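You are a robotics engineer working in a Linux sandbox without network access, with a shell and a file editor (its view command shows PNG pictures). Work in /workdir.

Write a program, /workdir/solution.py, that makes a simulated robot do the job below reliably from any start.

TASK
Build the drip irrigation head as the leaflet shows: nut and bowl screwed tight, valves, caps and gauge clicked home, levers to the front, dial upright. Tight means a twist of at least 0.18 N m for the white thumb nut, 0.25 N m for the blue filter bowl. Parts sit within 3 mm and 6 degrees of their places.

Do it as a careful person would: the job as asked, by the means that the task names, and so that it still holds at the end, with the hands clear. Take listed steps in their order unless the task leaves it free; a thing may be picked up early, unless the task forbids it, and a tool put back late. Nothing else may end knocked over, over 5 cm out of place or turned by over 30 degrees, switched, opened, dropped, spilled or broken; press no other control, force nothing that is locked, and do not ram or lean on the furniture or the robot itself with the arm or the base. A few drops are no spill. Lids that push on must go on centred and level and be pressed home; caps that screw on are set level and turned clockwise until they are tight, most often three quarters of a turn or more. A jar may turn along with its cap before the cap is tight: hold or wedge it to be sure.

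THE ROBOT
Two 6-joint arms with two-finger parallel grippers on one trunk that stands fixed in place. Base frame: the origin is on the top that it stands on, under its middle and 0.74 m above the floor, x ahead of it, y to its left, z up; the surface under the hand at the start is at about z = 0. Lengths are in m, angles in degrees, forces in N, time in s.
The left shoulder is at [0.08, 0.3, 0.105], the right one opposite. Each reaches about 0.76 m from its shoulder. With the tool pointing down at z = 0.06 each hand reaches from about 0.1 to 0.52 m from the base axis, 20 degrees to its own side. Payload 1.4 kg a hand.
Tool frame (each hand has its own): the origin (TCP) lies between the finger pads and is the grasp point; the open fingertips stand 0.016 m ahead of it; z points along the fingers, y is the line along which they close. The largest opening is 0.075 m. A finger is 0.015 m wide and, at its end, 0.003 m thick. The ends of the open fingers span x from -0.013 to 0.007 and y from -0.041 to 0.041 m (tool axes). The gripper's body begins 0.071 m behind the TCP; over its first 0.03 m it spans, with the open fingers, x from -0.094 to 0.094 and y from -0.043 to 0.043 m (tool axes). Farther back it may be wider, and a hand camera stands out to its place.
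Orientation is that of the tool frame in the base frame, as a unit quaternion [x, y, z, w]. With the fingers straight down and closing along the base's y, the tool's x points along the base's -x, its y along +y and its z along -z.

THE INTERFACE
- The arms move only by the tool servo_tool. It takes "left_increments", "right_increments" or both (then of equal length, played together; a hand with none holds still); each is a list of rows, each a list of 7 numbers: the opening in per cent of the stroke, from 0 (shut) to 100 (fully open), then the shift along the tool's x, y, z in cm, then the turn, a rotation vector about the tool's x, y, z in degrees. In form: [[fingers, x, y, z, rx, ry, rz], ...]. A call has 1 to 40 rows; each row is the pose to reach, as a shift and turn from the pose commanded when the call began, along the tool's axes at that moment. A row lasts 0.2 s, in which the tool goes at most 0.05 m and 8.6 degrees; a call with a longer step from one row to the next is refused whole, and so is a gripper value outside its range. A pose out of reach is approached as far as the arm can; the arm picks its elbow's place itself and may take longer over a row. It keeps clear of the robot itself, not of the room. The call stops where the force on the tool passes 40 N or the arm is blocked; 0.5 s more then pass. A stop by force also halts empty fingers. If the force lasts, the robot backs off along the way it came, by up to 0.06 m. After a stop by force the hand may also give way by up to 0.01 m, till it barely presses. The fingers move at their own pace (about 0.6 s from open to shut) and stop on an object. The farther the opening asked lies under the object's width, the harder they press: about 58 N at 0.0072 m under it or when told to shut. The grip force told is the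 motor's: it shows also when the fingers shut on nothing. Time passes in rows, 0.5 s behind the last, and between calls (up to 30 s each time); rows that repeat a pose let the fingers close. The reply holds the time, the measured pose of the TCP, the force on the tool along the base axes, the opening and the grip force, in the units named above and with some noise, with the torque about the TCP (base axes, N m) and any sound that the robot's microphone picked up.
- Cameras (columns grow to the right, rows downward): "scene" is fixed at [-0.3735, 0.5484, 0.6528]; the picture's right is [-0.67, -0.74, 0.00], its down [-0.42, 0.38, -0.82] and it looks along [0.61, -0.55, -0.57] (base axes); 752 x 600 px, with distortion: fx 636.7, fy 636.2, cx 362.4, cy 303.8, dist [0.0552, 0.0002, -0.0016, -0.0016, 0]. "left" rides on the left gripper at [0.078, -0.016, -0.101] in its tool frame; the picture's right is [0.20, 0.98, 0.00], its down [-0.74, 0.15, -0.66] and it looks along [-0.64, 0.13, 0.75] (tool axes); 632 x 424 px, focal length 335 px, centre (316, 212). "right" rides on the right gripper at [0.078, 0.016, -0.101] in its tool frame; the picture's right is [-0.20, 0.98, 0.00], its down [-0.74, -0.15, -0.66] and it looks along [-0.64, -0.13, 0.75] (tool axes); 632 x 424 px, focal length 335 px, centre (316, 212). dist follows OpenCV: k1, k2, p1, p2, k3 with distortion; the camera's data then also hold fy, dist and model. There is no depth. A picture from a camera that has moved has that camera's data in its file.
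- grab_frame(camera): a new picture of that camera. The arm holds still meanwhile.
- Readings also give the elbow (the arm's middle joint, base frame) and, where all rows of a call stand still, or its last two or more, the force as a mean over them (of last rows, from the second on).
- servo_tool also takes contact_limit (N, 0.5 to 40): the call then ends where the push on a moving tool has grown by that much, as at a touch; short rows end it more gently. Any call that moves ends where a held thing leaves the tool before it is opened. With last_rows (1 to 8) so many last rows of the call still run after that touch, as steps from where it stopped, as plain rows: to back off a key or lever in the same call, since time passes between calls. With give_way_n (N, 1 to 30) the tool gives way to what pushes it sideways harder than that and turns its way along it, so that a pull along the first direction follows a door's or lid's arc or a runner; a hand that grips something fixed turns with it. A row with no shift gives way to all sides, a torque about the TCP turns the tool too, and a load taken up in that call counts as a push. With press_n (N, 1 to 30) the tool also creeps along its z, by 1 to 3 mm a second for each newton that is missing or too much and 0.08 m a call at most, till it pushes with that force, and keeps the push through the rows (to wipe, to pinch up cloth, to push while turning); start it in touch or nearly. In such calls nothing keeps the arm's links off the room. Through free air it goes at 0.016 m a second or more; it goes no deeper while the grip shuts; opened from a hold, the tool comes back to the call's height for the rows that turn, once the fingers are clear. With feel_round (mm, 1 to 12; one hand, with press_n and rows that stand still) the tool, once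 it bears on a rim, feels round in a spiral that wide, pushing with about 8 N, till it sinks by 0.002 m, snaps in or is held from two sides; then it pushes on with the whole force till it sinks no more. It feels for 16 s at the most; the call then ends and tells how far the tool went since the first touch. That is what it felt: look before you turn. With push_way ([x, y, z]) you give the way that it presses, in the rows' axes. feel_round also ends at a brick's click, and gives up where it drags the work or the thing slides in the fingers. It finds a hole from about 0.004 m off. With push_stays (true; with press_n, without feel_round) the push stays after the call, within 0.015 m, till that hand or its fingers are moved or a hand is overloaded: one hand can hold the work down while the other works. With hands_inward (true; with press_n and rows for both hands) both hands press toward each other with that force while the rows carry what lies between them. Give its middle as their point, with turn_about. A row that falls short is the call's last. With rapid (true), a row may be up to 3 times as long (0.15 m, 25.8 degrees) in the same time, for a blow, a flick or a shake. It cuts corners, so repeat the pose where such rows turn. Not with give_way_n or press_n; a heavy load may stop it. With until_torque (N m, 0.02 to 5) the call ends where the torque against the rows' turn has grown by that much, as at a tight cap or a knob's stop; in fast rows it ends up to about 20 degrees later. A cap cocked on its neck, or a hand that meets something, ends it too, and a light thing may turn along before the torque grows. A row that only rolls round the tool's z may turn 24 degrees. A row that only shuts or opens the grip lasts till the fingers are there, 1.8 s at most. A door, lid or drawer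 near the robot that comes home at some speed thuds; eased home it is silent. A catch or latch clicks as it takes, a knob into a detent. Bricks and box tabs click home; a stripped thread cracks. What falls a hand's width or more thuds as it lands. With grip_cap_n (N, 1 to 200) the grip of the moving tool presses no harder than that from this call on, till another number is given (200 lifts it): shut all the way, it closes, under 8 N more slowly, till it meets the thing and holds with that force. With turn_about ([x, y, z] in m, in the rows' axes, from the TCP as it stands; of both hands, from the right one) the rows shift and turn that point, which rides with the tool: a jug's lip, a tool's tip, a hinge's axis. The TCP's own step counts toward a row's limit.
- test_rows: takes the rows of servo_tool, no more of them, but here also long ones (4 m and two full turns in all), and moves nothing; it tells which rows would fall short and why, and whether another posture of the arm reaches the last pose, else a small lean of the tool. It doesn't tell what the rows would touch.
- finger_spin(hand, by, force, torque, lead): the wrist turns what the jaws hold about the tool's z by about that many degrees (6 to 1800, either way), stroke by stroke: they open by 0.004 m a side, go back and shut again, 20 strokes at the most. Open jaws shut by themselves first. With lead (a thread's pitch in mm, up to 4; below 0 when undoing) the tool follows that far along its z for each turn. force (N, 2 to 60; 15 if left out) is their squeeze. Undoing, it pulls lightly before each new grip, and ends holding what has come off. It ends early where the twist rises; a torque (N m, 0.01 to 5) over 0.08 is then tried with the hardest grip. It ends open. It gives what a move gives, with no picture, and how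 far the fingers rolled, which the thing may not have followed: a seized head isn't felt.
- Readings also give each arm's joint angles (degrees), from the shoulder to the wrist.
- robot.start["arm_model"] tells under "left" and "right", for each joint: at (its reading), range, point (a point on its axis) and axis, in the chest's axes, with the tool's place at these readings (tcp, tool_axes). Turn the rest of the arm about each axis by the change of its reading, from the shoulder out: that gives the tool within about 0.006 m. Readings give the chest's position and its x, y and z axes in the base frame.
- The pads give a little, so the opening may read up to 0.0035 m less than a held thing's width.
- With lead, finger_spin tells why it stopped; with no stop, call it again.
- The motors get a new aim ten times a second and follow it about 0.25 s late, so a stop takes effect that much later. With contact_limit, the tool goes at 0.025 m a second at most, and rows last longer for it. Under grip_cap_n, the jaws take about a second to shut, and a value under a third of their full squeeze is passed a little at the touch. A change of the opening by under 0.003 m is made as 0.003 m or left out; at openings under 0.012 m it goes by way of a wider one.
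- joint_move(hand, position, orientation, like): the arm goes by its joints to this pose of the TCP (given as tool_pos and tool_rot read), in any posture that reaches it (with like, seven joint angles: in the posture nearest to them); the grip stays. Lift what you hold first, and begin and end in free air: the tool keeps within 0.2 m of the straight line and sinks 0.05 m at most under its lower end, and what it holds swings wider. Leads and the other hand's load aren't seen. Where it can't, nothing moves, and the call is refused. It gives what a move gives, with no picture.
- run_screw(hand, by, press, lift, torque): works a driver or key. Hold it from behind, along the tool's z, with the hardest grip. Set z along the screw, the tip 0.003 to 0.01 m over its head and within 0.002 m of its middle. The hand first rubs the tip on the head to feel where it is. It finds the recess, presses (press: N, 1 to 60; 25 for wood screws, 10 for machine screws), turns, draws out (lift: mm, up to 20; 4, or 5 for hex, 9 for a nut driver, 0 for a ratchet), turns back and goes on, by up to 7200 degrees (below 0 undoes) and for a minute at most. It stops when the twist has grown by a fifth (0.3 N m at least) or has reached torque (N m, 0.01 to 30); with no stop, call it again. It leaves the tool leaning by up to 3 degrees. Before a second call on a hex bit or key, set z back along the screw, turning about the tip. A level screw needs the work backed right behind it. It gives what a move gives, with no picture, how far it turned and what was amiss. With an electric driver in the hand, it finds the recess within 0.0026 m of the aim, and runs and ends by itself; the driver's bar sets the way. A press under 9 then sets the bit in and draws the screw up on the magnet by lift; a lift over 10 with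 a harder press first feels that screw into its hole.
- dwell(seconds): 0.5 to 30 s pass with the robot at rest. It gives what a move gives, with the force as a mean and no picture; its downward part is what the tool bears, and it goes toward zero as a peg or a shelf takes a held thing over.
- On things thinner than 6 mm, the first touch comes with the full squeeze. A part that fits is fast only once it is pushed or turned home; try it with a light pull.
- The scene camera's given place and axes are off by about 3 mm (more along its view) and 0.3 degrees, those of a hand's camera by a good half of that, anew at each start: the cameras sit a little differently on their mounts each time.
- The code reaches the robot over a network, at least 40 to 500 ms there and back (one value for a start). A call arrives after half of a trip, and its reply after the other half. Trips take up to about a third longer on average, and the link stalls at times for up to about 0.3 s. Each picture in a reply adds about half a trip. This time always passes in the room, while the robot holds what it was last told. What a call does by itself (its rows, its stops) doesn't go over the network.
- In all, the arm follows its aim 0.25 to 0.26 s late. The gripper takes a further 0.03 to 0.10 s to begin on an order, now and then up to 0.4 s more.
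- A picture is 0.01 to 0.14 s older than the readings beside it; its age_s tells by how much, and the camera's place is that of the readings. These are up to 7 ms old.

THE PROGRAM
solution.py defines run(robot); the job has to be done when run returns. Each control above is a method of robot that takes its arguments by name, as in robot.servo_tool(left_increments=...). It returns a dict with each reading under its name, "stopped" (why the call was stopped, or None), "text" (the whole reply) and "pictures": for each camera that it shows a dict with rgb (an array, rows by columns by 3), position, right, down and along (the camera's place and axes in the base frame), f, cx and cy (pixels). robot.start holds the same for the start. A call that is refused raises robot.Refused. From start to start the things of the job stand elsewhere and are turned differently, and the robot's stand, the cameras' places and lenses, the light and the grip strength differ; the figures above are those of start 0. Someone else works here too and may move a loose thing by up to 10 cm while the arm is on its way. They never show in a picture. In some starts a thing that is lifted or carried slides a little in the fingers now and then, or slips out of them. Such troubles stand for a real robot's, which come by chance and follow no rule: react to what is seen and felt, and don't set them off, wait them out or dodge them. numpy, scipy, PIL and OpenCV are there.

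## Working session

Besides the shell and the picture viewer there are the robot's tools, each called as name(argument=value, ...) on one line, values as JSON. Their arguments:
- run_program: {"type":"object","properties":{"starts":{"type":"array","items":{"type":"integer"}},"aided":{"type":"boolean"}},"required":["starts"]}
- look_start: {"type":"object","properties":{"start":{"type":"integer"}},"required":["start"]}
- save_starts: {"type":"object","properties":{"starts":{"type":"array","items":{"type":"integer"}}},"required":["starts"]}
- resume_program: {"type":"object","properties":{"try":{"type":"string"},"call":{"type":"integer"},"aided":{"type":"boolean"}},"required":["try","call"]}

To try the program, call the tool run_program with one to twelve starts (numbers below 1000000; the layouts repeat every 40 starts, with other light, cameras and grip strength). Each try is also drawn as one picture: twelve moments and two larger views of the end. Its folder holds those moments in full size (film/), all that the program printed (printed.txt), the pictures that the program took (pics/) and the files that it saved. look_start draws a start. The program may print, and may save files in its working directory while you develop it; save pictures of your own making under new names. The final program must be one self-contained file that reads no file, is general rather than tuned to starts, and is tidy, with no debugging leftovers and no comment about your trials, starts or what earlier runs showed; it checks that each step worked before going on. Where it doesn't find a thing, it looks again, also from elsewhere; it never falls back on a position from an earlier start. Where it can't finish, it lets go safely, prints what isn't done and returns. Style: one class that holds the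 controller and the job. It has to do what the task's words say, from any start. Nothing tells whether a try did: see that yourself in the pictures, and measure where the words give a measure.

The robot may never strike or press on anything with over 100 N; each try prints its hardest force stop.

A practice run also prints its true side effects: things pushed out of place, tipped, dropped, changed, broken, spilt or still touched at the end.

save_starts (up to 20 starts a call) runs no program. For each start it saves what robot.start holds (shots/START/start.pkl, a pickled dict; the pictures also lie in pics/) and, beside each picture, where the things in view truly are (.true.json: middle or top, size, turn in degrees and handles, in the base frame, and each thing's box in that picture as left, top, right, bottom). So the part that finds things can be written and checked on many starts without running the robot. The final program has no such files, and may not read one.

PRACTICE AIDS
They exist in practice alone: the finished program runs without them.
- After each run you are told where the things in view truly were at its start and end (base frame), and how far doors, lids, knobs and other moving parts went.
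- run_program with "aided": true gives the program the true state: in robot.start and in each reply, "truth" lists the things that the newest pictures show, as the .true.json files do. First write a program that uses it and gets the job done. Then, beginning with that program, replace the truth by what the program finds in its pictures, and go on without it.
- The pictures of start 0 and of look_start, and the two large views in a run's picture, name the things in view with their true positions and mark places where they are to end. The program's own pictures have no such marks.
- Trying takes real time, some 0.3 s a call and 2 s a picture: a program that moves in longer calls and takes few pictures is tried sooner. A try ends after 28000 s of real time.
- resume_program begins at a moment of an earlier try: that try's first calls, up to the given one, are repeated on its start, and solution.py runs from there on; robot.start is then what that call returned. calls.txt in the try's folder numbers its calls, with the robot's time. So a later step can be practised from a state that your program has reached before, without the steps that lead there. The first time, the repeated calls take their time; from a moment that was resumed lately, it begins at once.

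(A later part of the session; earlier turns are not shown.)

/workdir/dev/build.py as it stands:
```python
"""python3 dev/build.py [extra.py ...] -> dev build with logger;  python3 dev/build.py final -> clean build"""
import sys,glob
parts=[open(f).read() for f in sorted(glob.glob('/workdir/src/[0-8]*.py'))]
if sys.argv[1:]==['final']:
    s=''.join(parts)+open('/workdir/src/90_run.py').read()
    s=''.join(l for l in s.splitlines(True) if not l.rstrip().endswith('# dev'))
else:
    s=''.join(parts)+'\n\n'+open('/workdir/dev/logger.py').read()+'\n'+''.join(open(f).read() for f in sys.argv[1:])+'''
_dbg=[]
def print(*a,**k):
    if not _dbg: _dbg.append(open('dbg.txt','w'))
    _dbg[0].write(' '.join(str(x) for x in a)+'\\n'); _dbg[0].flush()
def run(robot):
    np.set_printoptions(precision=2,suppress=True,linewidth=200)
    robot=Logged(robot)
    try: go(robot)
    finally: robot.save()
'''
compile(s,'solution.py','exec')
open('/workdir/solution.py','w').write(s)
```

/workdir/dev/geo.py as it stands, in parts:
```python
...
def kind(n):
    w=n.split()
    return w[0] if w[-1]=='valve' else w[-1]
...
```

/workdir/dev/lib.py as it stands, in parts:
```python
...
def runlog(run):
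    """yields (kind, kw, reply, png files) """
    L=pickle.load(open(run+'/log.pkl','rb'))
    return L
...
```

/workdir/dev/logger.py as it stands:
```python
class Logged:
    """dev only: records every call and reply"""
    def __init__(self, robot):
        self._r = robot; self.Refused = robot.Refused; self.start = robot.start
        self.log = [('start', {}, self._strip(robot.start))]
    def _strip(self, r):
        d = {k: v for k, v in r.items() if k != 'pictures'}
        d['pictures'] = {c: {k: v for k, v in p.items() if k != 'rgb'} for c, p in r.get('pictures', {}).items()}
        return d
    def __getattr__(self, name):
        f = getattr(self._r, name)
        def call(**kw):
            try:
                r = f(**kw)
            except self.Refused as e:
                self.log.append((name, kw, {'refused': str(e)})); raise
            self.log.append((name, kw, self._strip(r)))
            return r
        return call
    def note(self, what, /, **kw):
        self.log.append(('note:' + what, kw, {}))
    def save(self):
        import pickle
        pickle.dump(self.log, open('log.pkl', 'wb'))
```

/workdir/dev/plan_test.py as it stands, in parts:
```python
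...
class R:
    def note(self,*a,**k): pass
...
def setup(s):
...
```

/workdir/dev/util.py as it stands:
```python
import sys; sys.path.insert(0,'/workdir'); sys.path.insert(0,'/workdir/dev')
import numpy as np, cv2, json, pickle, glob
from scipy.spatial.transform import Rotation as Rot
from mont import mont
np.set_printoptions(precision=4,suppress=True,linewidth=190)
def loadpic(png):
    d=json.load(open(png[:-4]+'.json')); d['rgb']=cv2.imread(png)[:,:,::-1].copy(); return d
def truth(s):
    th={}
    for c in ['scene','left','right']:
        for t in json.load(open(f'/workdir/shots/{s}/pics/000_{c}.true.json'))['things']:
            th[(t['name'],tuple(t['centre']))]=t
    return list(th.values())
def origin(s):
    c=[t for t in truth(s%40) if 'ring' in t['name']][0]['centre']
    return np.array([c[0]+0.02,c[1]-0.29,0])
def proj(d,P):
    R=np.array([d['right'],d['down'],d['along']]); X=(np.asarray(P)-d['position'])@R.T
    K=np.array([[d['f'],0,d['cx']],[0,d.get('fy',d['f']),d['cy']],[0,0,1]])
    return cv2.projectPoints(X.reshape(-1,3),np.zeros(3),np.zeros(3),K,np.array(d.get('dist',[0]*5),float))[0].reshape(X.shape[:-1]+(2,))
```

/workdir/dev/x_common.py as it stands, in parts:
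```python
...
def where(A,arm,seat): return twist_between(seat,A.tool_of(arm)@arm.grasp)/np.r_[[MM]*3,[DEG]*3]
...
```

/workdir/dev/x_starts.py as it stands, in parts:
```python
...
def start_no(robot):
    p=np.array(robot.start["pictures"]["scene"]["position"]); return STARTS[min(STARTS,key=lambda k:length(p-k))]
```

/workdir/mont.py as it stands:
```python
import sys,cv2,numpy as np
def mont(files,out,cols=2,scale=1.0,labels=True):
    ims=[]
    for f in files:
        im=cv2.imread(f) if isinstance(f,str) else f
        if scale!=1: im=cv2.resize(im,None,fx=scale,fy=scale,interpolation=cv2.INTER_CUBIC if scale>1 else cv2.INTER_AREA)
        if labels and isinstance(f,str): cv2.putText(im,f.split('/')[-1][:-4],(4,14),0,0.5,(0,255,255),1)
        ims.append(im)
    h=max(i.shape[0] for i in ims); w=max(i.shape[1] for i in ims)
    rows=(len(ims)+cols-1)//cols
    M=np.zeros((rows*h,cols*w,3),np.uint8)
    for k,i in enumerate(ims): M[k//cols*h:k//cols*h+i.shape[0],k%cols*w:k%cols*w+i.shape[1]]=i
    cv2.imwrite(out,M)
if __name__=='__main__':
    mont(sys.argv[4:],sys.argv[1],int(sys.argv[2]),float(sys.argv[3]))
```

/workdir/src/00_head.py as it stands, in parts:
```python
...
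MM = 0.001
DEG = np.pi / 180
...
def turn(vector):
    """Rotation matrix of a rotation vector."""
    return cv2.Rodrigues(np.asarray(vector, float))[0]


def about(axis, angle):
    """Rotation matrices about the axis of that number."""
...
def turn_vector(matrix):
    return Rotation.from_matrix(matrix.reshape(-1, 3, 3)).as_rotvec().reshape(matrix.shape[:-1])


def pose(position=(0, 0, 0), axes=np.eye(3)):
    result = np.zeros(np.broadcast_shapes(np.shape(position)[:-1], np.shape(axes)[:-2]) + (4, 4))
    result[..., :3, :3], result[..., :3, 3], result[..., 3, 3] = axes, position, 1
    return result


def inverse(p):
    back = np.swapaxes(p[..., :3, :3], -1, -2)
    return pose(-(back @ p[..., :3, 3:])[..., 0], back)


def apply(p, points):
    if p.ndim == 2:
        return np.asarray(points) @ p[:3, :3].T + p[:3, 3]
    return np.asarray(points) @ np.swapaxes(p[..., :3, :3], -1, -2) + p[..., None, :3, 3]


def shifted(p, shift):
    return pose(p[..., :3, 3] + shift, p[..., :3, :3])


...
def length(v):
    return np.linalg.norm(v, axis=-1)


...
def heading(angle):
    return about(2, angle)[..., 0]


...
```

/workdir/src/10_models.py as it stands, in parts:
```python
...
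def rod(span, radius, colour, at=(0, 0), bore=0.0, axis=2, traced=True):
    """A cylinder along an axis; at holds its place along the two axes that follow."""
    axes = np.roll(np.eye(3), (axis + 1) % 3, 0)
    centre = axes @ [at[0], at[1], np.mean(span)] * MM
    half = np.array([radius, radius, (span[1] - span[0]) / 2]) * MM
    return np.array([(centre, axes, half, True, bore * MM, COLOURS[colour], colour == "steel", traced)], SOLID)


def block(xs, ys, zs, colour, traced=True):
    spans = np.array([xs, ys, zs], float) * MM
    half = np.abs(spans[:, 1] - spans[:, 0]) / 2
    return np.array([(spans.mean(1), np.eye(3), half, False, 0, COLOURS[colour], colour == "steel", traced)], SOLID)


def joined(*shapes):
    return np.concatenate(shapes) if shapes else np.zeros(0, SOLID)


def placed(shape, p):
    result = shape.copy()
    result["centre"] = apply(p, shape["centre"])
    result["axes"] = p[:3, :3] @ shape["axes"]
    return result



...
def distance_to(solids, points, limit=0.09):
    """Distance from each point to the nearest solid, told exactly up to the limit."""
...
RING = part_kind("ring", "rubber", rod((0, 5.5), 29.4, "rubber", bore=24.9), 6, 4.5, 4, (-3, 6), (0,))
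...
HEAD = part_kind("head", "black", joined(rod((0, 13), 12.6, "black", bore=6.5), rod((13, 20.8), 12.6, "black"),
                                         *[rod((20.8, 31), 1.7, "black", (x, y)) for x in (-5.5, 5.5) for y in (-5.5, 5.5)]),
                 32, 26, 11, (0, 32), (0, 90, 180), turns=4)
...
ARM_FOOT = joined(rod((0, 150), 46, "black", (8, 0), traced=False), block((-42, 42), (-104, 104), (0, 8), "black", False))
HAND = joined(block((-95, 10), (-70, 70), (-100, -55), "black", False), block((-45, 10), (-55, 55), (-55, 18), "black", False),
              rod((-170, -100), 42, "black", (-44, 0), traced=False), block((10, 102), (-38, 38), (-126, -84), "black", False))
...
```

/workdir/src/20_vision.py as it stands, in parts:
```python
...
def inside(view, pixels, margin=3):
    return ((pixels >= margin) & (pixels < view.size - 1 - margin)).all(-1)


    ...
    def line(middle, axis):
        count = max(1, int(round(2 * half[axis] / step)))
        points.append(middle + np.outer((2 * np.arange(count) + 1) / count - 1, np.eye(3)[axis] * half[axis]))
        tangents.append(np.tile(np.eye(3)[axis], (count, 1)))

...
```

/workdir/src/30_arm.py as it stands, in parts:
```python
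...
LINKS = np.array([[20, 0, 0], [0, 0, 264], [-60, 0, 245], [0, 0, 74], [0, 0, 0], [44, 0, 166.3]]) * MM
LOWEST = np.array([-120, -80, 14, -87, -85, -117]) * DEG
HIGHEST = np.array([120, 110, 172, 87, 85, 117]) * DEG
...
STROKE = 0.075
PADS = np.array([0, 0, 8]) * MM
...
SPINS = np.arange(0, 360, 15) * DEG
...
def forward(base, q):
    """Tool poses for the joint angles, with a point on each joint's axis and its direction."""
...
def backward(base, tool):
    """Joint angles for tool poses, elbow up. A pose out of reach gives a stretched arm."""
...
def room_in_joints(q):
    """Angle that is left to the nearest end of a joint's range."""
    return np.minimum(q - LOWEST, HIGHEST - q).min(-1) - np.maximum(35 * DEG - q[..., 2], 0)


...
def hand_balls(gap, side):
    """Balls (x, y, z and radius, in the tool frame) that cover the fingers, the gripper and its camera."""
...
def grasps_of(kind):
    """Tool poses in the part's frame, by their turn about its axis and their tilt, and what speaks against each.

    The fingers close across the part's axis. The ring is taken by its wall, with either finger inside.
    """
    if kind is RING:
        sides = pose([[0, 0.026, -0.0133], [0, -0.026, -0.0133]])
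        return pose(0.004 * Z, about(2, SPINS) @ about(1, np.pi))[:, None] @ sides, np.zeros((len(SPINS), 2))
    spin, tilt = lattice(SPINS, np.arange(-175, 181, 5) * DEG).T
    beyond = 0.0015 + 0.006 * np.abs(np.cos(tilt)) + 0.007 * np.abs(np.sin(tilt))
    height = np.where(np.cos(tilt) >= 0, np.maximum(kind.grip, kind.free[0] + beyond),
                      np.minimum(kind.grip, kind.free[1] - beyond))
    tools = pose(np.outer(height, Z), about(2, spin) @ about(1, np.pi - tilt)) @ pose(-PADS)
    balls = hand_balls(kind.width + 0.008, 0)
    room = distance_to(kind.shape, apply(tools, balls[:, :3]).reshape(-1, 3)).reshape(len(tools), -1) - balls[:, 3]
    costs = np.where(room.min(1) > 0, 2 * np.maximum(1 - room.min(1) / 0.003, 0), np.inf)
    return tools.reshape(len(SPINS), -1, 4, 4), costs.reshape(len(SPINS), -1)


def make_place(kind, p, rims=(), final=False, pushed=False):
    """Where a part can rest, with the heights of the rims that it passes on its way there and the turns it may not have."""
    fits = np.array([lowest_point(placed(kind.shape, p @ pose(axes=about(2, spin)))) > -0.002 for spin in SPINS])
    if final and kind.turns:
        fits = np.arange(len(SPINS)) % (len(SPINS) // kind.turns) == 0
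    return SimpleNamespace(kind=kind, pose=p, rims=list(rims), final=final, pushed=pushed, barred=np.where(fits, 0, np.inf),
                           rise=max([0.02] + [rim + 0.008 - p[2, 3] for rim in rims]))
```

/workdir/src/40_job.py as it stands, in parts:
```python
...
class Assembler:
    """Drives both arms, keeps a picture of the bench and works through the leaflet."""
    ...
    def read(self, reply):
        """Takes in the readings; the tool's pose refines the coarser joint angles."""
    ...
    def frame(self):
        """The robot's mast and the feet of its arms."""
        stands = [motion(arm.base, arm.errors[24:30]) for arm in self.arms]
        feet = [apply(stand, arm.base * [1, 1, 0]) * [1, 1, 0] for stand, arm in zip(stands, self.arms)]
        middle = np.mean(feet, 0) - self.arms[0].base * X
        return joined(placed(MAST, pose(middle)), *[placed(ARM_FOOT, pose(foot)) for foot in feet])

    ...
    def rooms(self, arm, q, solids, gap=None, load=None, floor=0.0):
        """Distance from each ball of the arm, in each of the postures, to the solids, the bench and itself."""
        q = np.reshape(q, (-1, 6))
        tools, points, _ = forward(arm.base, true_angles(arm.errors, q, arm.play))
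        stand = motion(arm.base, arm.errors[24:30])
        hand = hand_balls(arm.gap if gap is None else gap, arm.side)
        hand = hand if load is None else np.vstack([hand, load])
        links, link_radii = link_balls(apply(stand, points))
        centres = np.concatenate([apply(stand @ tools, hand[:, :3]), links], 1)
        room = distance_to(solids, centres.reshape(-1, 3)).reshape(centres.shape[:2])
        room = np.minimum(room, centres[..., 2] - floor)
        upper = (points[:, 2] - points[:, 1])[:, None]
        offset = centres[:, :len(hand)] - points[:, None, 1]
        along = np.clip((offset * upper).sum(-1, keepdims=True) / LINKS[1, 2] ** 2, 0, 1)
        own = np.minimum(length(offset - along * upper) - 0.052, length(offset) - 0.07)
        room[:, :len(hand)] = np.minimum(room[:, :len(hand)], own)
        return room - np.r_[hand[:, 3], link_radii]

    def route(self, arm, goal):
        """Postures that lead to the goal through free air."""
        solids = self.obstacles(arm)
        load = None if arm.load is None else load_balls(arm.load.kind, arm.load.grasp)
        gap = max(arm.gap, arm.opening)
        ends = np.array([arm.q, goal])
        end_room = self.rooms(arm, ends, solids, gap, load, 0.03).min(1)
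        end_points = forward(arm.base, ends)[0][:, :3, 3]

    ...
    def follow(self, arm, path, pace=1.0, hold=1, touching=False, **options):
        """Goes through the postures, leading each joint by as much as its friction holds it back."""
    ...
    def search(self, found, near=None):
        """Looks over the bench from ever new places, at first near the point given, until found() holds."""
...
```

```bash
cd /workdir && python3 - <<'E'
p='src/30_arm.py'; s=open(p).read()
old=s[s.index("    costs = np.where(room.min(1) > 0, 2"):s.index("def make_place")]
new='''    costs = np.where(room.min(1) > 0, 2 * np.maximum(1 - room.min(1) / 0.003, 0), np.inf)
    tools, costs = tools.reshape(len(SPINS), -1, 4, 4), costs.reshape(len(SPINS), -1)
    if kind.height > 0.04:
        return tools, costs
    endwise = pose(kind.middle, about(2, SPINS)[:, None] @ about(0, np.array([-90, 90]) * DEG)) @ pose(-PADS)
    return np.concatenate([tools, endwise], 1), np.c_[costs, np.full((len(SPINS), 2), 3.0)]


def span_of(kind, grasp):
    """How thick the part is between the fingers."""
    return kind.height if abs(grasp[2, 1]) > 0.7 and kind is not RING else kind.width


'''
s=s.replace(old,new)
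s=s.replace("    The fingers close across the part's axis. The ring is taken by its wall, with either finger inside.",
"    The fingers close across the part's axis, or on the ends of a short part. The ring is taken by its wall,\n    with either finger inside.")
open(p,'w').write(s)
E
cd dev; export OMP_NUM_THREADS=1; (python3 plan_test.py $(seq 0 2 39) > /tmp/a.txt 2>&1 &  python3 plan_test.py $(seq 1 2 39) > /tmp/b.txt 2>&1; wait); cat /tmp/a.txt /tmp/b.txt | sort -n | cut -c1-150
```

```text
0 16 bowl:LlL(8) 7s
1 16 head:RsR(8) 5s
2 16 head:RsR(7) head:RlRsR(16) 12s
3 16  4s
4 16 gaug:RlRsR(14) 7s
5 16 head:RsR(8) head:RsR(8) 5s
6 16 head:RsR(7) head:RsR(7) 5s
7 16 head:RsR(7) head:RsR(8) 4s
8 16 head:RsR(7) 5s
9 16 head:RsR(7) 5s
10 16 gaug:RlRsR(16) head:RsR(7) 6s
11 15 head:RsR(7) head:RsR(8) 5s
12 16 head:RsR(9) 6s
13 16  6s
14 16 head:RsR(8) 4s
15 16 pack:RbL(13) gaug:LsL(9) head:LsL(8) 5s
16 16 head:LsL(8) head:LsL(9) head:RsL(9) 5s
17 16 bowl:LlL(8) gaug:LlLsL(16) head:RsR(8) 8s
18 16 gaug:LsL(6) head:LsL(8) head:LlLsL(13) 9s
19 15 yell:RlLsL(15) head:LsL(9) 7s
20 16 head:LsL(11) head:LsL(12) 10s
21 16 head:RsR(8) head:RsR(8) 6s
22 15 head:RsR(8) head:LsR(17) 5s
23 16 head:RsR(8) head:RsR(9) head:LsR(15) 8s
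24 16 gaug:LsL(8) head:LsL(11) 5s
25 16 head:RsR(7) 5s
26 16 bowl:RlR(9) 5s
27 16 bowl:LlL(8) gree:RlRsR(15) 7s
28 15 head:FAIL(t90 at [ 0.13 -0.34])(inf) 4s
29 16 bowl:LlL(8) head:RsR(8) head:RsR(8) head:RlRsR(12) 11s
30 16 bowl:LbL(12) 6s
31 16  5s
32 16 head:RsR(7) 5s
33 16 bowl:LbL(8) gaug:LsL(9) head:RsR(8) 5s
34 16 bowl:LlL(9) head:RsR(8) head:RsR(8) 6s
35 16 bowl:R(10) head:RsR(8) 5s
36 16 head:RsR(8) head:RlRsR(16) 13s
37 16 head:RsR(7) 4s
38 16 bowl:LlL(8) head:RlRsR(12) head:LlRsR(20) 19s
39 16 bowl:LlL(8) head:RsR(8) 8s
```

```bash
cd /workdir/dev && python3 - <<'E'
from util import *
d=loadpic('/workdir/shots/28/pics/000_scene.png'); p=proj(d,np.array([[0.143,-0.333,0.013]]))[0]; print(p)
im=d['rgb'][int(p[1])-110:int(p[1])+70,int(p[0])-120:int(p[0])+120,::-1]
im=cv2.resize(np.clip(im*1.5,0,255).astype(np.uint8),None,fx=3,fy=3,interpolation=cv2.INTER_CUBIC); cv2.imwrite('/workdir/v/a.png',im)
print([(t['centre'],t['yaw'],t['tilt']) for t in truth(28) if 'head' in t['name']])
for s in range(40):
    for t in truth(s):
        r=min(np.hypot(t['centre'][0]-0.06,t['centre'][1]-y) for y in (-0.3,0.3))
        if r<0.125: print(s,t['name'][-5:],round(r,3),t['tilt'],end='; ')
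E
cat x_starts.py | tail -5; grep -l test_rows *.py; python3 - <<'E'
import pickle,glob
for f in sorted(glob.glob('/workdir/runs/*/log.pkl')):
    try: L=pickle.load(open(f,'rb'))
    except Exception as e: continue
    t=[x for x in L if x[0]=='test_rows']
    if t:
        print(f,len(t)); seen=set()
        for x in t:
            k=x[2].get('text','')[:60]
            if k not in seen and len(seen)<4: seen.add(k); print('   ',x[2].get('text','')[:400])
E
```

```text
[385.1069 421.3949]
[([0.143, -0.333, 0.013], -139.0, 90), ([0.156, -0.416, 0.016], -60.0, 0), ([0.336, -0.344, 0.016], -97.0, 0), ([0.252, -0.35, 0.016], -119.0, 0)]
0  head 0.108 0; 2  head 0.12 90; 4  head 0.11 0; 6  head 0.114 0; 11  head 0.121 0; 12  pack 0.119 0; 15  pack 0.104 0; 17  pack 0.107 0; 21  head 0.119 0; 22  head 0.094 90; 23  head 0.112 90; 25  pack 0.122 0; 25  head 0.111 0; 28  head 0.089 90; 32  head 0.11 0; 36  head 0.111 0; 36  head 0.119 90; 37  head 0.123 0; 38  head 0.089 90; 39  pack 0.12 0; STARTS={(np.float64(-0.37), np.float64(0.55), np.float64(0.65)): 0, (np.float64(-0.24), np.float64(0.68), np.float64(1.22)): 1, (np.float64(-0.14), np.float64(0.85), np.float64(1.08)): 2, (np.float64(-0.35), np.float64(-1.31), np.float64(1.12)): 3, (np.float64(-0.03), np.float64(-1.08), np.float64(0.97)): 4, (np.float64(-0.69), np.float64(-1.19), np.float64(0.75)): 5, (np.float64(-0.7), np.float64(-1.16), np.float64(1.22)): 6, (np.float64(0.11), np.float64(-0.28), np.float64(1.14)): 7, (np.float64(-0.22), np.float64(-1.07), np.float64(1.49)): 8, (np.float64(0.07), np.float64(-1.24), np.float64(0.85)): 9, (np.float64(-0.01), np.float64(-0.88), np.float64(0.71)): 10, (np.float64(-0.18), np.float64(0.85), np.float64(1.09)): 11, (np.float64(-0.12), np.float64(-0.29), np.float64(0.93)): 12, (np.float64(-0.57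), np.float64(0.86), np.float64(1.06)): 13, (np.float64(-0.01), np.float64(-0.48), np.float64(1.12)): 14, (np.float64(-0.4), np.float64(1.37), np.float64(0.65)): 15, (np.float64(-0.09), np.float64(0.03), np.float64(0.64)): 16, (np.float64(-0.34), np.float64(0.61), np.float64(0.7)): 17, (np.float64(-0.56), np.float64(-0.85), np.float64(1.43)): 18, (np.float64(-0.38), np.float64(-0.55), np.float64(1.07)): 19, (np.float64(-0.25), np.float64(-0.34), np.float64(0.91)): 20, (np.float64(0.12), np.float64(0.08), np.float64(1.12)): 21, (np.float64(-0.19), np.float64(0.64), np.float64(0.78)): 22, (np.float64(-0.01), np.float64(0.77), np.float64(1.22)): 23, (np.float64(-0.17), np.float64(-0.33), np.float64(0.93)): 24, (np.float64(-0.26), np.float64(-0.82), np.float64(0.45)): 25, (np.float64(-0.09), np.float64(-0.08), np.float64(1.48)): 26, (np.float64(-0.23), np.float64(1.32), np.float64(0.44)): 27, (np.float64(-0.54), np.float64(-1.24), np.float64(1.14)): 28, (np.float64(-0.19), np.float64(-1.27), np.float64(0.51)): 29, (np.float64(-0.3), np.float64(-0.36), np.float64(0.89)): 30, (np.float64(-0.67), np.float64(-1.07), np.float64(1.14)): 31, (np.float64(0.07), np.float64(0.45), np.float64(0.9)): 32, (np.float64(-0.38), np.float64(0.73), np.float64(1.22)): 33, (np.float64(-0.06), np.float64(0.36), np.float64(0.96)): 34, (np.float64(-0.13), np.float64(0.42), np.float64(0.86)): 35, (np.float64(-0.57), np.float64(1.21), np.float64(1.06)): 36, (np.float64(-0.19), np.float64(-1.0), np.float64(1.13)): 37, (np.float64(-0.25), np.float64(-0.85), np.float64(1.05)): 38, (np.float64(-0.08), np.float64(-0.98), np.float64(1.43)): 39}
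def start_no(robot):
    p=np.array(robot.start["pictures"]["scene"]["position"]); return STARTS[min(STARTS,key=lambda k:length(p-k))]
```

View /workdir/v/a.png

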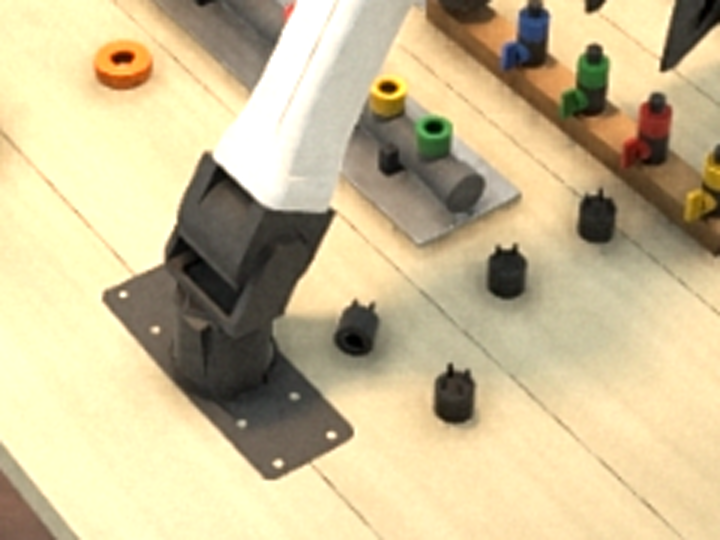

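```bash
cd /workdir && cat > dev/e12.py <<'E'
def go(robot):
    A=Assembler(robot); arm=A.arms[1]; rng=np.random.default_rng(0)
    A.follow(arm,[np.array([0,0,110,60,0,0])*DEG],hold=2)
    out=[]
    while len(out)<330:
        b=rng.uniform(-60,60)*DEG; r=rng.uniform(0.07,0.15); p=arm.base*[1,1,0]+r*heading(b)+rng.uniform(0.02,0.04)*Z
        R=turn(np.r_[rng.normal(0,20*DEG,2),0])@about(2,rng.uniform(0,2*np.pi))@about(1,np.pi)
        q=backward(arm.base,pose(p,R))
        if room_in_joints(q)<2*DEG: continue
        room=A.rooms(arm,q,A.frame(),0.044)[0]
        if not -0.05<room.min()<0.012: continue
        far=q.copy(); far=backward(arm.base,shifted(pose(p,R),0.08*heading(q[0])+0.03*Z))
        path=np.vstack([np.linspace(arm.aim,far,12)[1:],np.linspace(far,q,8)[1:]])
        moves=inverse(forward(arm.base,arm.aim)[0])@forward(arm.base,path)[0]
        rows=np.c_[np.full(len(path),100*0.044/STROKE),moves[:,:3,3]*100,turn_vector(moves[:,:3,:3])/DEG]
        try: t=robot.test_rows(right_increments=rows.tolist())['text']
        except robot.Refused as e: t='refused '+str(e)
        out.append((q,path,room,t)); 
        if len(out)<14: print('%.0f %d'%(room.min()/MM,room.argmin()),t[:330].replace('\n',' | '))
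    robot.note('tests',out=out)
E
python3 dev/build.py dev/e12.py
```

```text
(no output)
```

run_program(starts=[28], aided=true)

```text
start 28: the program ran to its end; ended at 19 s after 331 calls; force stops 0; side effects: none; picture: runs/023_start28/film.png
truly, at the start (base frame, m): red sealing ring middle [0.25, 0.22, 0.015], turned -90.0 degrees; orange filter pack middle [0.163, -0.012, 0.007], turned 67.0 degrees; orange filter pack middle [0.473, -0.058, 0.007], turned 9.0 degrees; orange filter pack middle [0.368, 0.148, 0.007], turned -11.0 degrees; white thumb nut middle [0.28, 0.323, 0.008], turned -68.0 degrees; blue filter bowl middle [0.516, 0.199, 0.029], turned -91.0 degrees; pressure gauge middle [0.4, -0.115, 0.03], turned -90.0 degrees; red valve middle [0.392, -0.325, 0.042], turned -90.0 degrees; black outlet head middle [0.143, -0.333, 0.013], turned -139.0 degrees; blue valve middle [0.392, -0.195, 0.042], turned -90.0 degrees; black outlet head middle [0.156, -0.416, 0.016], turned -60.0 degrees; yellow valve middle [0.392, -0.39, 0.042], turned -90.0 degrees; black outlet head middle [0.336, -0.344, 0.016], turned -97.0 degrees; green valve middle [0.392, -0.26, 0.042], turned -90.0 degrees; black outlet head middle [0.252, -0.35, 0.016], turned -119.0 degrees; drip manifold middle [0.27, -0.07, 0.07], turned -90.0 degrees
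truly, at the end (base frame, m): red sealing ring middle [0.25, 0.22, 0.015], turned -90.0 degrees; orange filter pack middle [0.163, -0.012, 0.007], turned 67.0 degrees; orange filter pack middle [0.439, 0.048, 0.007], turned -36.0 degrees; orange filter pack middle [0.473, -0.058, 0.007], turned 9.0 degrees; orange filter pack middle [0.368, 0.148, 0.007], turned -11.0 degrees; white thumb nut middle [0.28, 0.323, 0.008], turned -68.0 degrees; blue filter bowl middle [0.516, 0.199, 0.029], turned -91.0 degrees; small white cap middle [0.36, -0.024, 0.009], turned -84.0 degrees; pressure gauge middle [0.4, -0.115, 0.03], turned -90.0 degrees; red valve middle [0.392, -0.325, 0.042], turned -90.0 degrees; black outlet head middle [0.143, -0.333, 0.013], turned -139.0 degrees; blue valve middle [0.392, -0.195, 0.042], turned -90.0 degrees; black outlet head middle [0.156, -0.416, 0.016], turned -60.0 degrees; yellow valve middle [0.392, -0.39, 0.042], turned -90.0 degrees; black outlet head middle [0.336, -0.344, 0.016], turned -97.0 degrees; green valve middle [0.392, -0.26, 0.042], turned -90.0 degrees
```

```bash
cd /workdir && cat runs/023_start28/dbg.txt | cut -c1-400
```

```text
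-35 42 right hand would fall short: row 16, 17, 18 (row 16: the arm would meet the robot's body; short by 0.003 m and 0.0 degrees; no clear posture reaches the last pose from here; it does with the tool turned by [-7.0, 29.0, 0.0] degrees about the base axes)
-20 47 every row is in reach
-16 42 right hand would fall short: row 15, 16, 17, 18 (row 15: the arm would meet the robot's body; short by 0.011 m and 0.0 degrees; no clear posture reaches the last pose from here)
-33 44 right hand would fall short: row 16, 17, 18 (row 16: the arm would meet the robot's body; short by 0.012 m and 0.0 degrees; no clear posture reaches the last pose from here; it does with the tool turned by [-11.0, 27.0, 6.0] degrees about the base axes)
-12 47 every row is in reach
-48 39 right hand would fall short: row 14, 15, 16, 17, 18 (row 14: the arm would meet the robot's body; short by 0.004 m and 0.0 degrees; no clear posture reaches the last pose from here)
-37 47 right hand would fall short: row 17, 18 (row 17: the arm would meet the robot's body; short by 0.006 m and 0.0 degrees; no clear posture reaches the last pose from here; it does with the tool turned by [-14.0, 5.0, -4.0] degrees about the base axes)
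12 0 right hand would fall short: row 11, 12 (row 11: joint 4 at its end (1 is at the shoulder); short by 0.004 m and 5.0 degrees; another posture of the arm reaches the last pose)
-43 42 right hand would fall short: row 13, 14, 15, 16, 17, 18 (row 13: the arm would meet the robot's body; short by 0.015 m and 0.0 degrees; no clear posture reaches the last pose from here)
11 34 every row is in reach
-5 49 every row is in reach
-47 45 right hand would fall short: row 16, 17, 18 (row 16: the arm would meet the robot's body; short by 0.011 m and 0.0 degrees; no clear posture reaches the last pose from here; it does with the tool turned by [-16.0, 22.0, -13.0] degrees about the base axes)
2 1 every row is in reach
```

```bash
cd /workdir/dev && cat > t.py <<'E'
from plan_test import *
import re
L=runlog('/workdir/runs/023_start28'); out=[kw['out'] for n,kw,r in L if n=='note:tests'][0]
A=setup(28); arm=A.arms[1]
rows=[]
for q,path,room,t in out:
    m=re.search(r'row (\d+): the arm would meet',t)
    if m and int(m.group(1))>11:
        k=int(m.group(1))-1; rows.append((path[k],1)); rows.append((path[k-1],0))
    elif 'every row' in t: rows.append((q,0))
Q=np.array([r[0] for r in rows]); hit=np.array([r[1] for r in rows])>0
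pickle.dump((Q,hit),open('/tmp/self.pkl','wb'))
room=A.rooms(arm,Q,A.frame(),0.044,floor=-1)
for name,sl in (('fingers',slice(0,36)),('body',slice(36,45)),('wrist',slice(45,47)),('camera',slice(47,50))):
    own=(room.argmin(1)>=sl.start)&(room.argmin(1)<sl.stop)
    print(name,'free',np.sort(room.min(1)[own&~hit]/MM).round(0)[:14],'hit',np.sort(room.min(1)[own&hit]/MM).round(0)[-14:])
import matplotlib; matplotlib.use('Agg'); import matplotlib.pyplot as plt
fig,ax=plt.subplots(1,2,figsize=(10,5))
tools=forward(arm.base,Q)[0]; B=hand_balls(0.044,-1); C=apply(tools,B[:,:3])
rr=length((C-arm.base)[...,:2])-B[:,3]
for a,sl in zip(ax,(slice(36,47),slice(47,48))):
    a.plot(rr[~hit][:,sl]/MM,C[~hit][:,sl,2]/MM,'g.',ms=3)
    for i in np.nonzero(hit)[0]:
        k=room[i,:50].argmin()
        if sl.start<=k<sl.stop: a.plot(rr[i,k]/MM,C[i,k,2]/MM,'rx')
    a.set_xlim(0,90); a.grid()
plt.tight_layout(); plt.savefig('/workdir/v/a.png',dpi=80)
E
python3 t.py
```

```text
fingers free [-19. -19. -17. -16. -12. -10. -10. -10.  -9.  -8.  -8.  -7.  -7.  -7.] hit [ 6.  6.  8.  8.  9. 10. 12. 12. 12. 13. 20. 21. 21. 25.]
body free [-25. -18. -17. -14. -12.  -8.  -8.  -7.  -6.  -5.  -4.  -4.  -3.  -3.] hit [-2. -2. -0. -0. -0.  0.  1.  3.  6.  8. 11. 15. 16. 20.]
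wrist free [] hit []
camera free [-32. -30. -29. -28. -28. -28. -27. -25. -24. -24. -24. -23. -23. -23.] hit [-17. -16. -15. -14. -14. -13. -12. -10.  -9.  -9.  -8.  -5.   0.   4.]Traceback (most recent call last):
  File "/workdir/dev/t.py", line 17, in <module>
    import matplotlib; matplotlib.use('Agg'); import matplotlib.pyplot as plt
    ^^^^^^^^^^^^^^^^^
ModuleNotFoundError: No module named 'matplotlib'
```

```bash
cd /workdir/dev && cat > t.py <<'E'
from plan_test import *
Q,hit=pickle.load(open('/tmp/self.pkl','rb')); A=setup(28); arm=A.arms[1]
room=A.rooms(arm,Q,A.frame(),0.044,floor=-1); print(hit.sum(),(~hit).sum())
for i in np.argsort(-np.where(hit,room.min(1),-9))[:14]: print((Q[i]/DEG).round(0),round(room[i].min()/MM),room[i].argmin())
tools=forward(arm.base,Q)[0]; B=hand_balls(0.044,-1); C=apply(tools,B[:,:3])
im=np.full((600,1200,3),255,np.uint8)
rr=length((C-arm.base)[...,:2])-B[:,3]
def P(o,r,z): return (int(o+r/MM*4),int(600-z/MM*2.8))
for o,sl in zip((0,400,800),(slice(0,36),slice(36,47),slice(47,48))):
    for v in range(0,100,20): cv2.line(im,P(o,v*MM,0),P(o,v*MM,0.22),(200,200,200)); 
    for v in range(0,220,20): cv2.line(im,P(o,0,v*MM),P(o,0.09,v*MM),(200,200,200)); cv2.putText(im,str(v),P(o,0,v*MM),0,0.4,(0,0,0))
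    for r,z in zip(rr[~hit][:,sl].ravel(),C[~hit][:,sl,2].ravel()):
        if r<0.09: cv2.circle(im,P(o,r,z),2,(0,160,0),-1)
    for i in np.nonzero(hit)[0]:
        k=room[i,:50].argmin()
        if sl.start<=k<sl.stop: cv2.circle(im,P(o,rr[i,k],C[i,k,2]),3,(0,0,255),1)
cv2.imwrite('/workdir/v/a.png',im)
E
python3 t.py
```

```text
207 304
[-88.   3. 129.  74.  -4.  65.] 32 55
[-67.  14. 126.  77.   2.  47.] 25 16
[ 93. -20. 139.  61.   6. -47.] 21 35
[ 69.  -4. 137.  68.   0. -84.] 21 33
[-97.  11. 134.  70. -22.  29.] 20 6
[ 92. -24. 147.  57.  15. -79.] 20 41
[ 98. -22. 147.  55.  23. -50.] 16 44
[-78. -12. 147.  57. -27.  52.] 15 42
[ 72.  13. 141.  68.  34. -36.] 13 35
[-35.  14. 127.  79.   6.  23.] 12 10
[ 85. -30. 144.  61.   0. -73.] 12 35
[ 66. -13. 133.  81.  19. 105.] 12 26
[-66. -16. 148.  61. -30.  74.] 11 39
[ 57.  -6. 137.  68.  -4. -59.] 10 35
```

View /workdir/v/a.png

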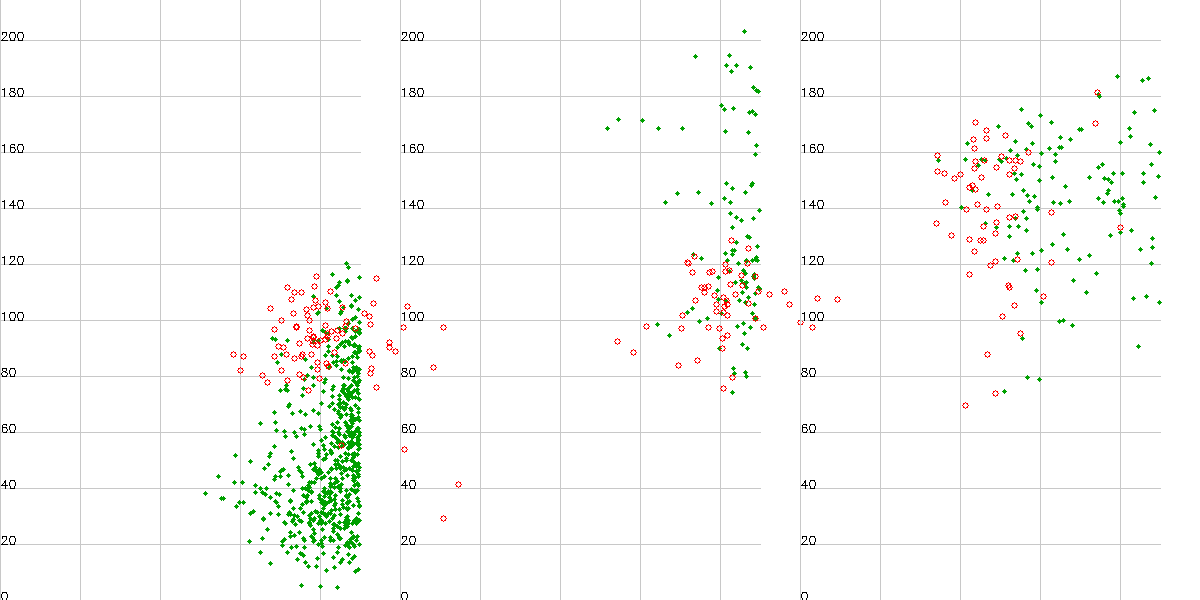

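```bash
cd /workdir && cat > dev/e12.py <<'E'
def go(robot):
    A=Assembler(robot); s=start_no(robot); out=[]
    t=min([t for t in robot.start['truth'] if 'head' in t['name']],key=lambda t:min(length((t['centre']-a.base)[:2]) for a in A.arms))
    arm=min(A.arms,key=lambda a:length(t['centre']-a.base)); print(t['centre'],t['yaw'],arm.name); arm.opening=0.042
    A.follow(arm,[np.array([0,0,110,60,0,0])*DEG],hold=4)
    p=pose(np.array(t['centre'])*[1,1,0],about(2,(t['yaw']+180)*DEG))@HEAD.rests[1]
    G,own=A.grasps['head']; T=list(range(-175,181,5))+['e1','e2']
    for i,j in zip(*np.nonzero(np.isfinite(own))):
        tool=p@G[i,j]
        if tool[2,2]>-0.5 or abs(tool[2,1])>0.55 or (j<72 and j%2==0): continue
        q=backward(arm.base,tool)
        if room_in_joints(q)<1*DEG: continue
        if A.rooms(arm,q,joined(),0.042)[0].min()<-0.05: continue
        B=hand_balls(0.042,arm.side)
        if (apply(tool,B[:,:3])[:,2]-B[:,3]).min()<-0.001: continue
        room=A.rooms(arm,q,A.frame(),0.042,floor=-1)[0]
        far=backward(arm.base,shifted(tool,0.08*heading(q[0])+0.03*Z))
        path=np.vstack([np.linspace(arm.aim,np.clip(far,LOWEST,HIGHEST),12)[1:],np.linspace(np.clip(far,LOWEST,HIGHEST),q,8)[1:]])
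        moves=inverse(forward(arm.base,arm.aim)[0])@forward(arm.base,path)[0]
        rows=np.c_[np.full(len(path),100*0.042/STROKE),moves[:,:3,3]*100,turn_vector(moves[:,:3,:3])/DEG]
        tx=robot.test_rows(**{arm.name+'_increments':rows.tolist()})['text']
        out.append((q,path,room,tx))
        if 'every' in tx or room.min()>-0.012: print('OK ' if 'every' in tx else 'no ',i*15,T[j],(q/DEG).round(0),'fingers %.0f body %.0f camera %.0f'%(room[:36].min()/MM,room[36:47].min()/MM,room[47:50].min()/MM),'' if 'every' in tx else tx[28:110])
    print(len(out)); robot.note('tests',out=out)
E
python3 dev/build.py dev/x_starts.py dev/e12.py
```

```text
(no output)
```

run_program(starts=[28,38], aided=true)

```text
start 28: the program ran to its end; ended at 4 s after 33 calls; force stops 0; side effects: none; picture: runs/024_start28/film.png
truly, at the start (base frame, m): red sealing ring middle [0.25, 0.22, 0.015], turned -90.0 degrees; orange filter pack middle [0.163, -0.012, 0.007], turned 67.0 degrees; orange filter pack middle [0.473, -0.058, 0.007], turned 9.0 degrees; orange filter pack middle [0.368, 0.148, 0.007], turned -11.0 degrees; white thumb nut middle [0.28, 0.323, 0.008], turned -68.0 degrees; blue filter bowl middle [0.516, 0.199, 0.029], turned -91.0 degrees; pressure gauge middle [0.4, -0.115, 0.03], turned -90.0 degrees; red valve middle [0.392, -0.325, 0.042], turned -90.0 degrees; black outlet head middle [0.143, -0.333, 0.013], turned -139.0 degrees; blue valve middle [0.392, -0.195, 0.042], turned -90.0 degrees; black outlet head middle [0.156, -0.416, 0.016], turned -60.0 degrees; yellow valve middle [0.392, -0.39, 0.042], turned -90.0 degrees; black outlet head middle [0.336, -0.344, 0.016], turned -97.0 degrees; green valve middle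 [0.392, -0.26, 0.042], turned -90.0 degrees; black outlet head middle [0.252, -0.35, 0.016], turned -119.0 degrees; drip manifold middle [0.27, -0.07, 0.07], turned -90.0 degrees
truly, at the end (base frame, m): red sealing ring middle [0.25, 0.22, 0.015], turned -90.0 degrees; orange filter pack middle [0.163, -0.012, 0.007], turned 67.0 degrees; orange filter pack middle [0.439, 0.048, 0.007], turned -36.0 degrees; orange filter pack middle [0.473, -0.058, 0.007], turned 9.0 degrees; orange filter pack middle [0.368, 0.148, 0.007], turned -11.0 degrees; white thumb nut middle [0.28, 0.323, 0.008], turned -68.0 degrees; blue filter bowl middle [0.516, 0.199, 0.029], turned -91.0 degrees; small white cap middle [0.36, -0.024, 0.009], turned -84.0 degrees; pressure gauge middle [0.4, -0.115, 0.03], turned -90.0 degrees; red valve middle [0.392, -0.325, 0.042], turned -90.0 degrees; black outlet head middle [0.143, -0.333, 0.013], turned -139.0 degrees; blue valve middle [0.392, -0.195, 0.042], turned -90.0 degrees; black outlet head middle [0.156, -0.416, 0.016], turned -60.0 degrees; yellow valve middle [0.392, -0.39, 0.042], turned -90.0 degrees; black outlet head middle [0.336, -0.344, 0.016], turned -97.0 degrees; green valve middle [0.392, -0.26, 0.042], turned -90.0 degrees

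start 38: the program ran to its end; ended at 13 s after 35 calls; force stops 0; side effects: none; picture: runs/024_start38/film.png
truly, at the start (base frame, m): red sealing ring middle [0.25, 0.22, 0.015], turned -90.0 degrees; orange filter pack middle [0.456, 0.0, 0.007], turned 61.0 degrees; orange filter pack middle [0.112, 0.114, 0.007], turned -90.0 degrees; orange filter pack middle [0.259, 0.338, 0.007], turned -165.0 degrees; orange filter pack middle [0.335, 0.434, 0.007], turned -98.0 degrees; white thumb nut middle [0.358, 0.25, 0.008], turned 117.0 degrees; blue filter bowl middle [0.46, 0.139, 0.029], turned 12.0 degrees; small white cap middle [0.357, 0.048, 0.009], turned 19.0 degrees; red valve middle [0.392, -0.325, 0.042], turned -90.0 degrees; black outlet head middle [0.148, -0.284, 0.013], turned 97.0 degrees; blue valve middle [0.392, -0.195, 0.042], turned -90.0 degrees; black outlet head middle [0.189, -0.376, 0.016], turned -117.0 degrees; yellow valve middle [0.392, -0.39, 0.042], turned -90.0 degrees; black outlet head middle [0.221, -0.329, 0.016], turned -85.0 degrees; green valve middle [0.392, -0.26, 0.042], turned -90.0 degrees; black outlet head middle [0.172, -0.434, 0.013], turned -38.0 degrees
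truly, at the end (base frame, m): red sealing ring middle [0.25, 0.22, 0.015], turned -90.0 degrees; orange filter pack middle [0.112, 0.114, 0.007], turned -90.0 degrees; orange filter pack middle [0.259, 0.338, 0.007], turned -165.0 degrees; orange filter pack middle [0.335, 0.434, 0.007], turned -98.0 degrees; white thumb nut middle [0.358, 0.25, 0.008], turned 117.0 degrees; blue filter bowl middle [0.46, 0.139, 0.029], turned 12.0 degrees; pressure gauge middle [0.398, -0.063, 0.02], turned 176.0 degrees; red valve middle [0.392, -0.325, 0.042], turned -90.0 degrees; black outlet head middle [0.148, -0.284, 0.013], turned 97.0 degrees; blue valve middle [0.392, -0.195, 0.042], turned -90.0 degrees; black outlet head middle [0.189, -0.376, 0.016], turned -117.0 degrees; yellow valve middle [0.392, -0.39, 0.042], turned -90.0 degrees; black outlet head middle [0.221, -0.329, 0.016], turned -85.0 degrees; green valve middle [0.392, -0.26, 0.042], turned -90.0 degrees; black outlet head middle [0.172, -0.434, 0.013], turned -38.0 degrees; drip manifold middle [0.27, -0.07, 0.07], turned -90.0 degrees
```

```bash
cd /workdir && cat runs/024_start*/dbg.txt | cut -c1-170 | head -70
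```

```text
[0.143, -0.333, 0.013] -139.0 right
OK  15 60 [  6.   6. 139.  67.   6. -37.] fingers -0 body 12 camera 8 
OK  15 70 [  0.  -3. 142.  66.   2. -43.] fingers -7 body 3 camera 4 
OK  15 80 [ -7. -12. 145.  65.  -2. -50.] fingers -14 body -7 camera 4 
OK  105 e2 [-35. -11. 144.  62.  -4.  13.] fingers 6 body 12 camera -26 
OK  120 e2 [-38.   7. 137.  66.  -6.  10.] fingers 18 body 33 camera -8 
OK  135 e2 [-39.  23. 130.  72.  -7.   7.] fingers 19 body 53 camera 4 
32
[0.148, -0.284, 0.013] 97.0 right
OK  165 -120 [ 55.   3. 143.  66.  10. -43.] fingers -8 body 1 camera 16 
OK  165 -110 [ 48.  -6. 144.  66.   6. -50.] fingers -13 body -6 camera 18 
OK  225 e1 [  8.  24. 128.  73.  -1.   1.] fingers 29 body 54 camera -4 
OK  345 60 [-36.  -0. 146.  66. -12.  47.] fingers -14 body -10 camera 29 
34
```

```bash
cd /workdir/dev && cat > t.py <<'E'
from plan_test import *
import re
Q,hit=pickle.load(open('/tmp/self.pkl','rb')); Q=list(Q); hit=list(hit)
for r in ('024_start28','024_start38'):
  for q,path,room,t in [kw['out'] for n,kw,r in runlog('/workdir/runs/'+r) if n=='note:tests'][0]:
    m=re.search(r'row (\d+): the arm would meet',t)
    if m and int(m.group(1))>11: k=int(m.group(1))-1; Q+=[path[k],path[k-1]]; hit+=[True,False]
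    elif 'every' in t: Q.append(q); hit.append(False)
Q=np.array(Q); hit=np.array(hit); A=setup(28); arm=A.arms[1]
tools,pts,_=forward(arm.base,Q); B=hand_balls(0.044,-1); C=apply(tools,B[:,:3])
def clear(x):
    upper=(pts[:,2]-pts[:,1])[:,None]; off=C-pts[:,None,1]; al=np.clip((off*upper).sum(-1,keepdims=True)/LINKS[1,2]**2,0,1)
    extra=np.r_[np.zeros(36),np.full(11,x[0]),np.full(3,x[1])]*MM+B[:,3]
    d=np.minimum(length(off-al*upper)-x[2]*MM,length(off)-x[3]*MM)
    foot=placed(joined(rod((0,105),x[4],'black',(x[5],0)),block((-x[6],x[6]),(-x[7],x[7]),(0,x[8]),'black')),pose(arm.base*[1,1,0]))
    return (np.minimum(d,distance_to(foot,C.reshape(-1,3)).reshape(len(Q),-1))-extra).min(1)/MM
def loss(x): c=clear(x); return np.logaddexp(0,np.where(hit,c,-c)/3).mean()
from scipy.optimize import minimize
x0=np.array([0,0,52,70,46,8,42,104,8.]); print(loss(x0))
r=minimize(lambda x:loss(x)+1e-5*((x-x0)**2).sum(),x0+[0,-15,0,0,0,0,0,0,10],method='Powell',options=dict(maxfev=2500)); x=r.x; c=clear(x); print(x.round(0),loss(x))
print('free',np.sort(c[~hit])[:16].round(0)); print('hit',np.sort(c[hit])[-16:].round(0))
for i in np.argsort(-np.where(hit,c,-99))[:6]: print((Q[i]/DEG).round(0),round(c[i]),(tools[i,:3,3]-arm.base*[1,1,0]).round(3))
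E
python3 t.py
```

```text
1.5156617446932599
[  5. -17.  57.  58.  44.   6.  45. 109.  63.] 0.4800573413278962
free [-18. -12. -11. -10. -10. -10. -10.  -9.  -8.  -8.  -8.  -8.  -8.  -6.  -5.  -5.]
hit [ 6.  6.  6.  6.  6.  6.  6.  6.  7.  7.  7.  7.  7.  8.  8. 34.]
[ 96.   8. 127.  66.  30. -13.] 34 [0.074 0.166 0.053]
[ 93. -20. 139.  61.   6. -47.] 8 [0.043 0.144 0.048]
[ 50.  -4. 134.  73.  -3. -41.] 8 [0.081 0.068 0.049]
[-42. -17. 141.  67.  -0.  19.] 7 [ 0.081 -0.053  0.043]
[ 56. -28. 142.  65.   1. -53.] 7 [0.1   0.078 0.053]
[-28. -33. 145.  61.   1. -51.] 7 [ 0.093 -0.091  0.047]
```

```bash
cd /workdir && python3 - <<'E'
p='src/40_job.py'; s=open(p).read()
old=s[s.index("        upper = (points[:, 2] - points[:, 1])[:, None]"):s.index("    def route")]
new='''        near, points = centres[:, :len(hand)], apply(stand, points)
        upper, offset = (points[:, 2] - points[:, 1])[:, None], near - points[:, None, 1]
        along = np.clip((offset * upper).sum(-1, keepdims=True) / LINKS[1, 2] ** 2, 0, 1)
        own = length(offset - along * upper) - np.where(hand[:, 0] > 0.015, 0.046, 0.06)
        foot = placed(FOOT_GUARD, stand @ pose(arm.base * [1, 1, 0]))
        own = np.minimum(own, distance_to(foot, near.reshape(-1, 3)).reshape(own.shape))
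        room[:, :len(hand)] = np.minimum(room[:, :len(hand)], own)
        return room - np.r_[hand[:, 3], link_radii]

'''
s=s.replace(old,new); open(p,'w').write(s)
p='src/10_models.py'; s=open(p).read()
s=s.replace('''HAND = joined(''','''FOOT_GUARD = block((-45, 45), (-110, 110), (0, 60), "black", False)
HAND = joined(''',1); open(p,'w').write(s)
E
cd dev;  export OMP_NUM_THREADS=1; (python3 plan_test.py 28 22 2 36 0 4 15 > /tmp/a.txt 2>&1 &  python3 plan_test.py 38 23 17 6 25 32 > /tmp/b.txt 2>&1; wait); cat /tmp/a.txt /tmp/b.txt | sort -n | cut -c1-150
```

```text
0 16 bowl:LlL(8) 6s
2 16 head:RsR(7) head:RlRsR(16) 11s
4 16 gaug:RlRsR(14) 7s
6 16 head:RsR(7) head:RsR(7) 5s
15 16 gaug:LsL(9) head:LsL(8) 4s
17 16 bowl:LlL(8) gaug:LlLsL(16) head:RsR(8) 7s
22 15 head:RsR(8) head:LsR(17) 5s
23 16 head:RsR(8) head:RlRsR(12) head:RlRsR(12) 13s
25 16 head:RsR(7) 5s
28 15 head:RlRsR(17) 9s
32 16 head:RlRsR(12) 11s
36 16 head:RsR(8) head:RlRsR(15) 12s
38 16 bowl:LlL(8) head:RlRsR(12) head:LlRsR(21) 20s
```

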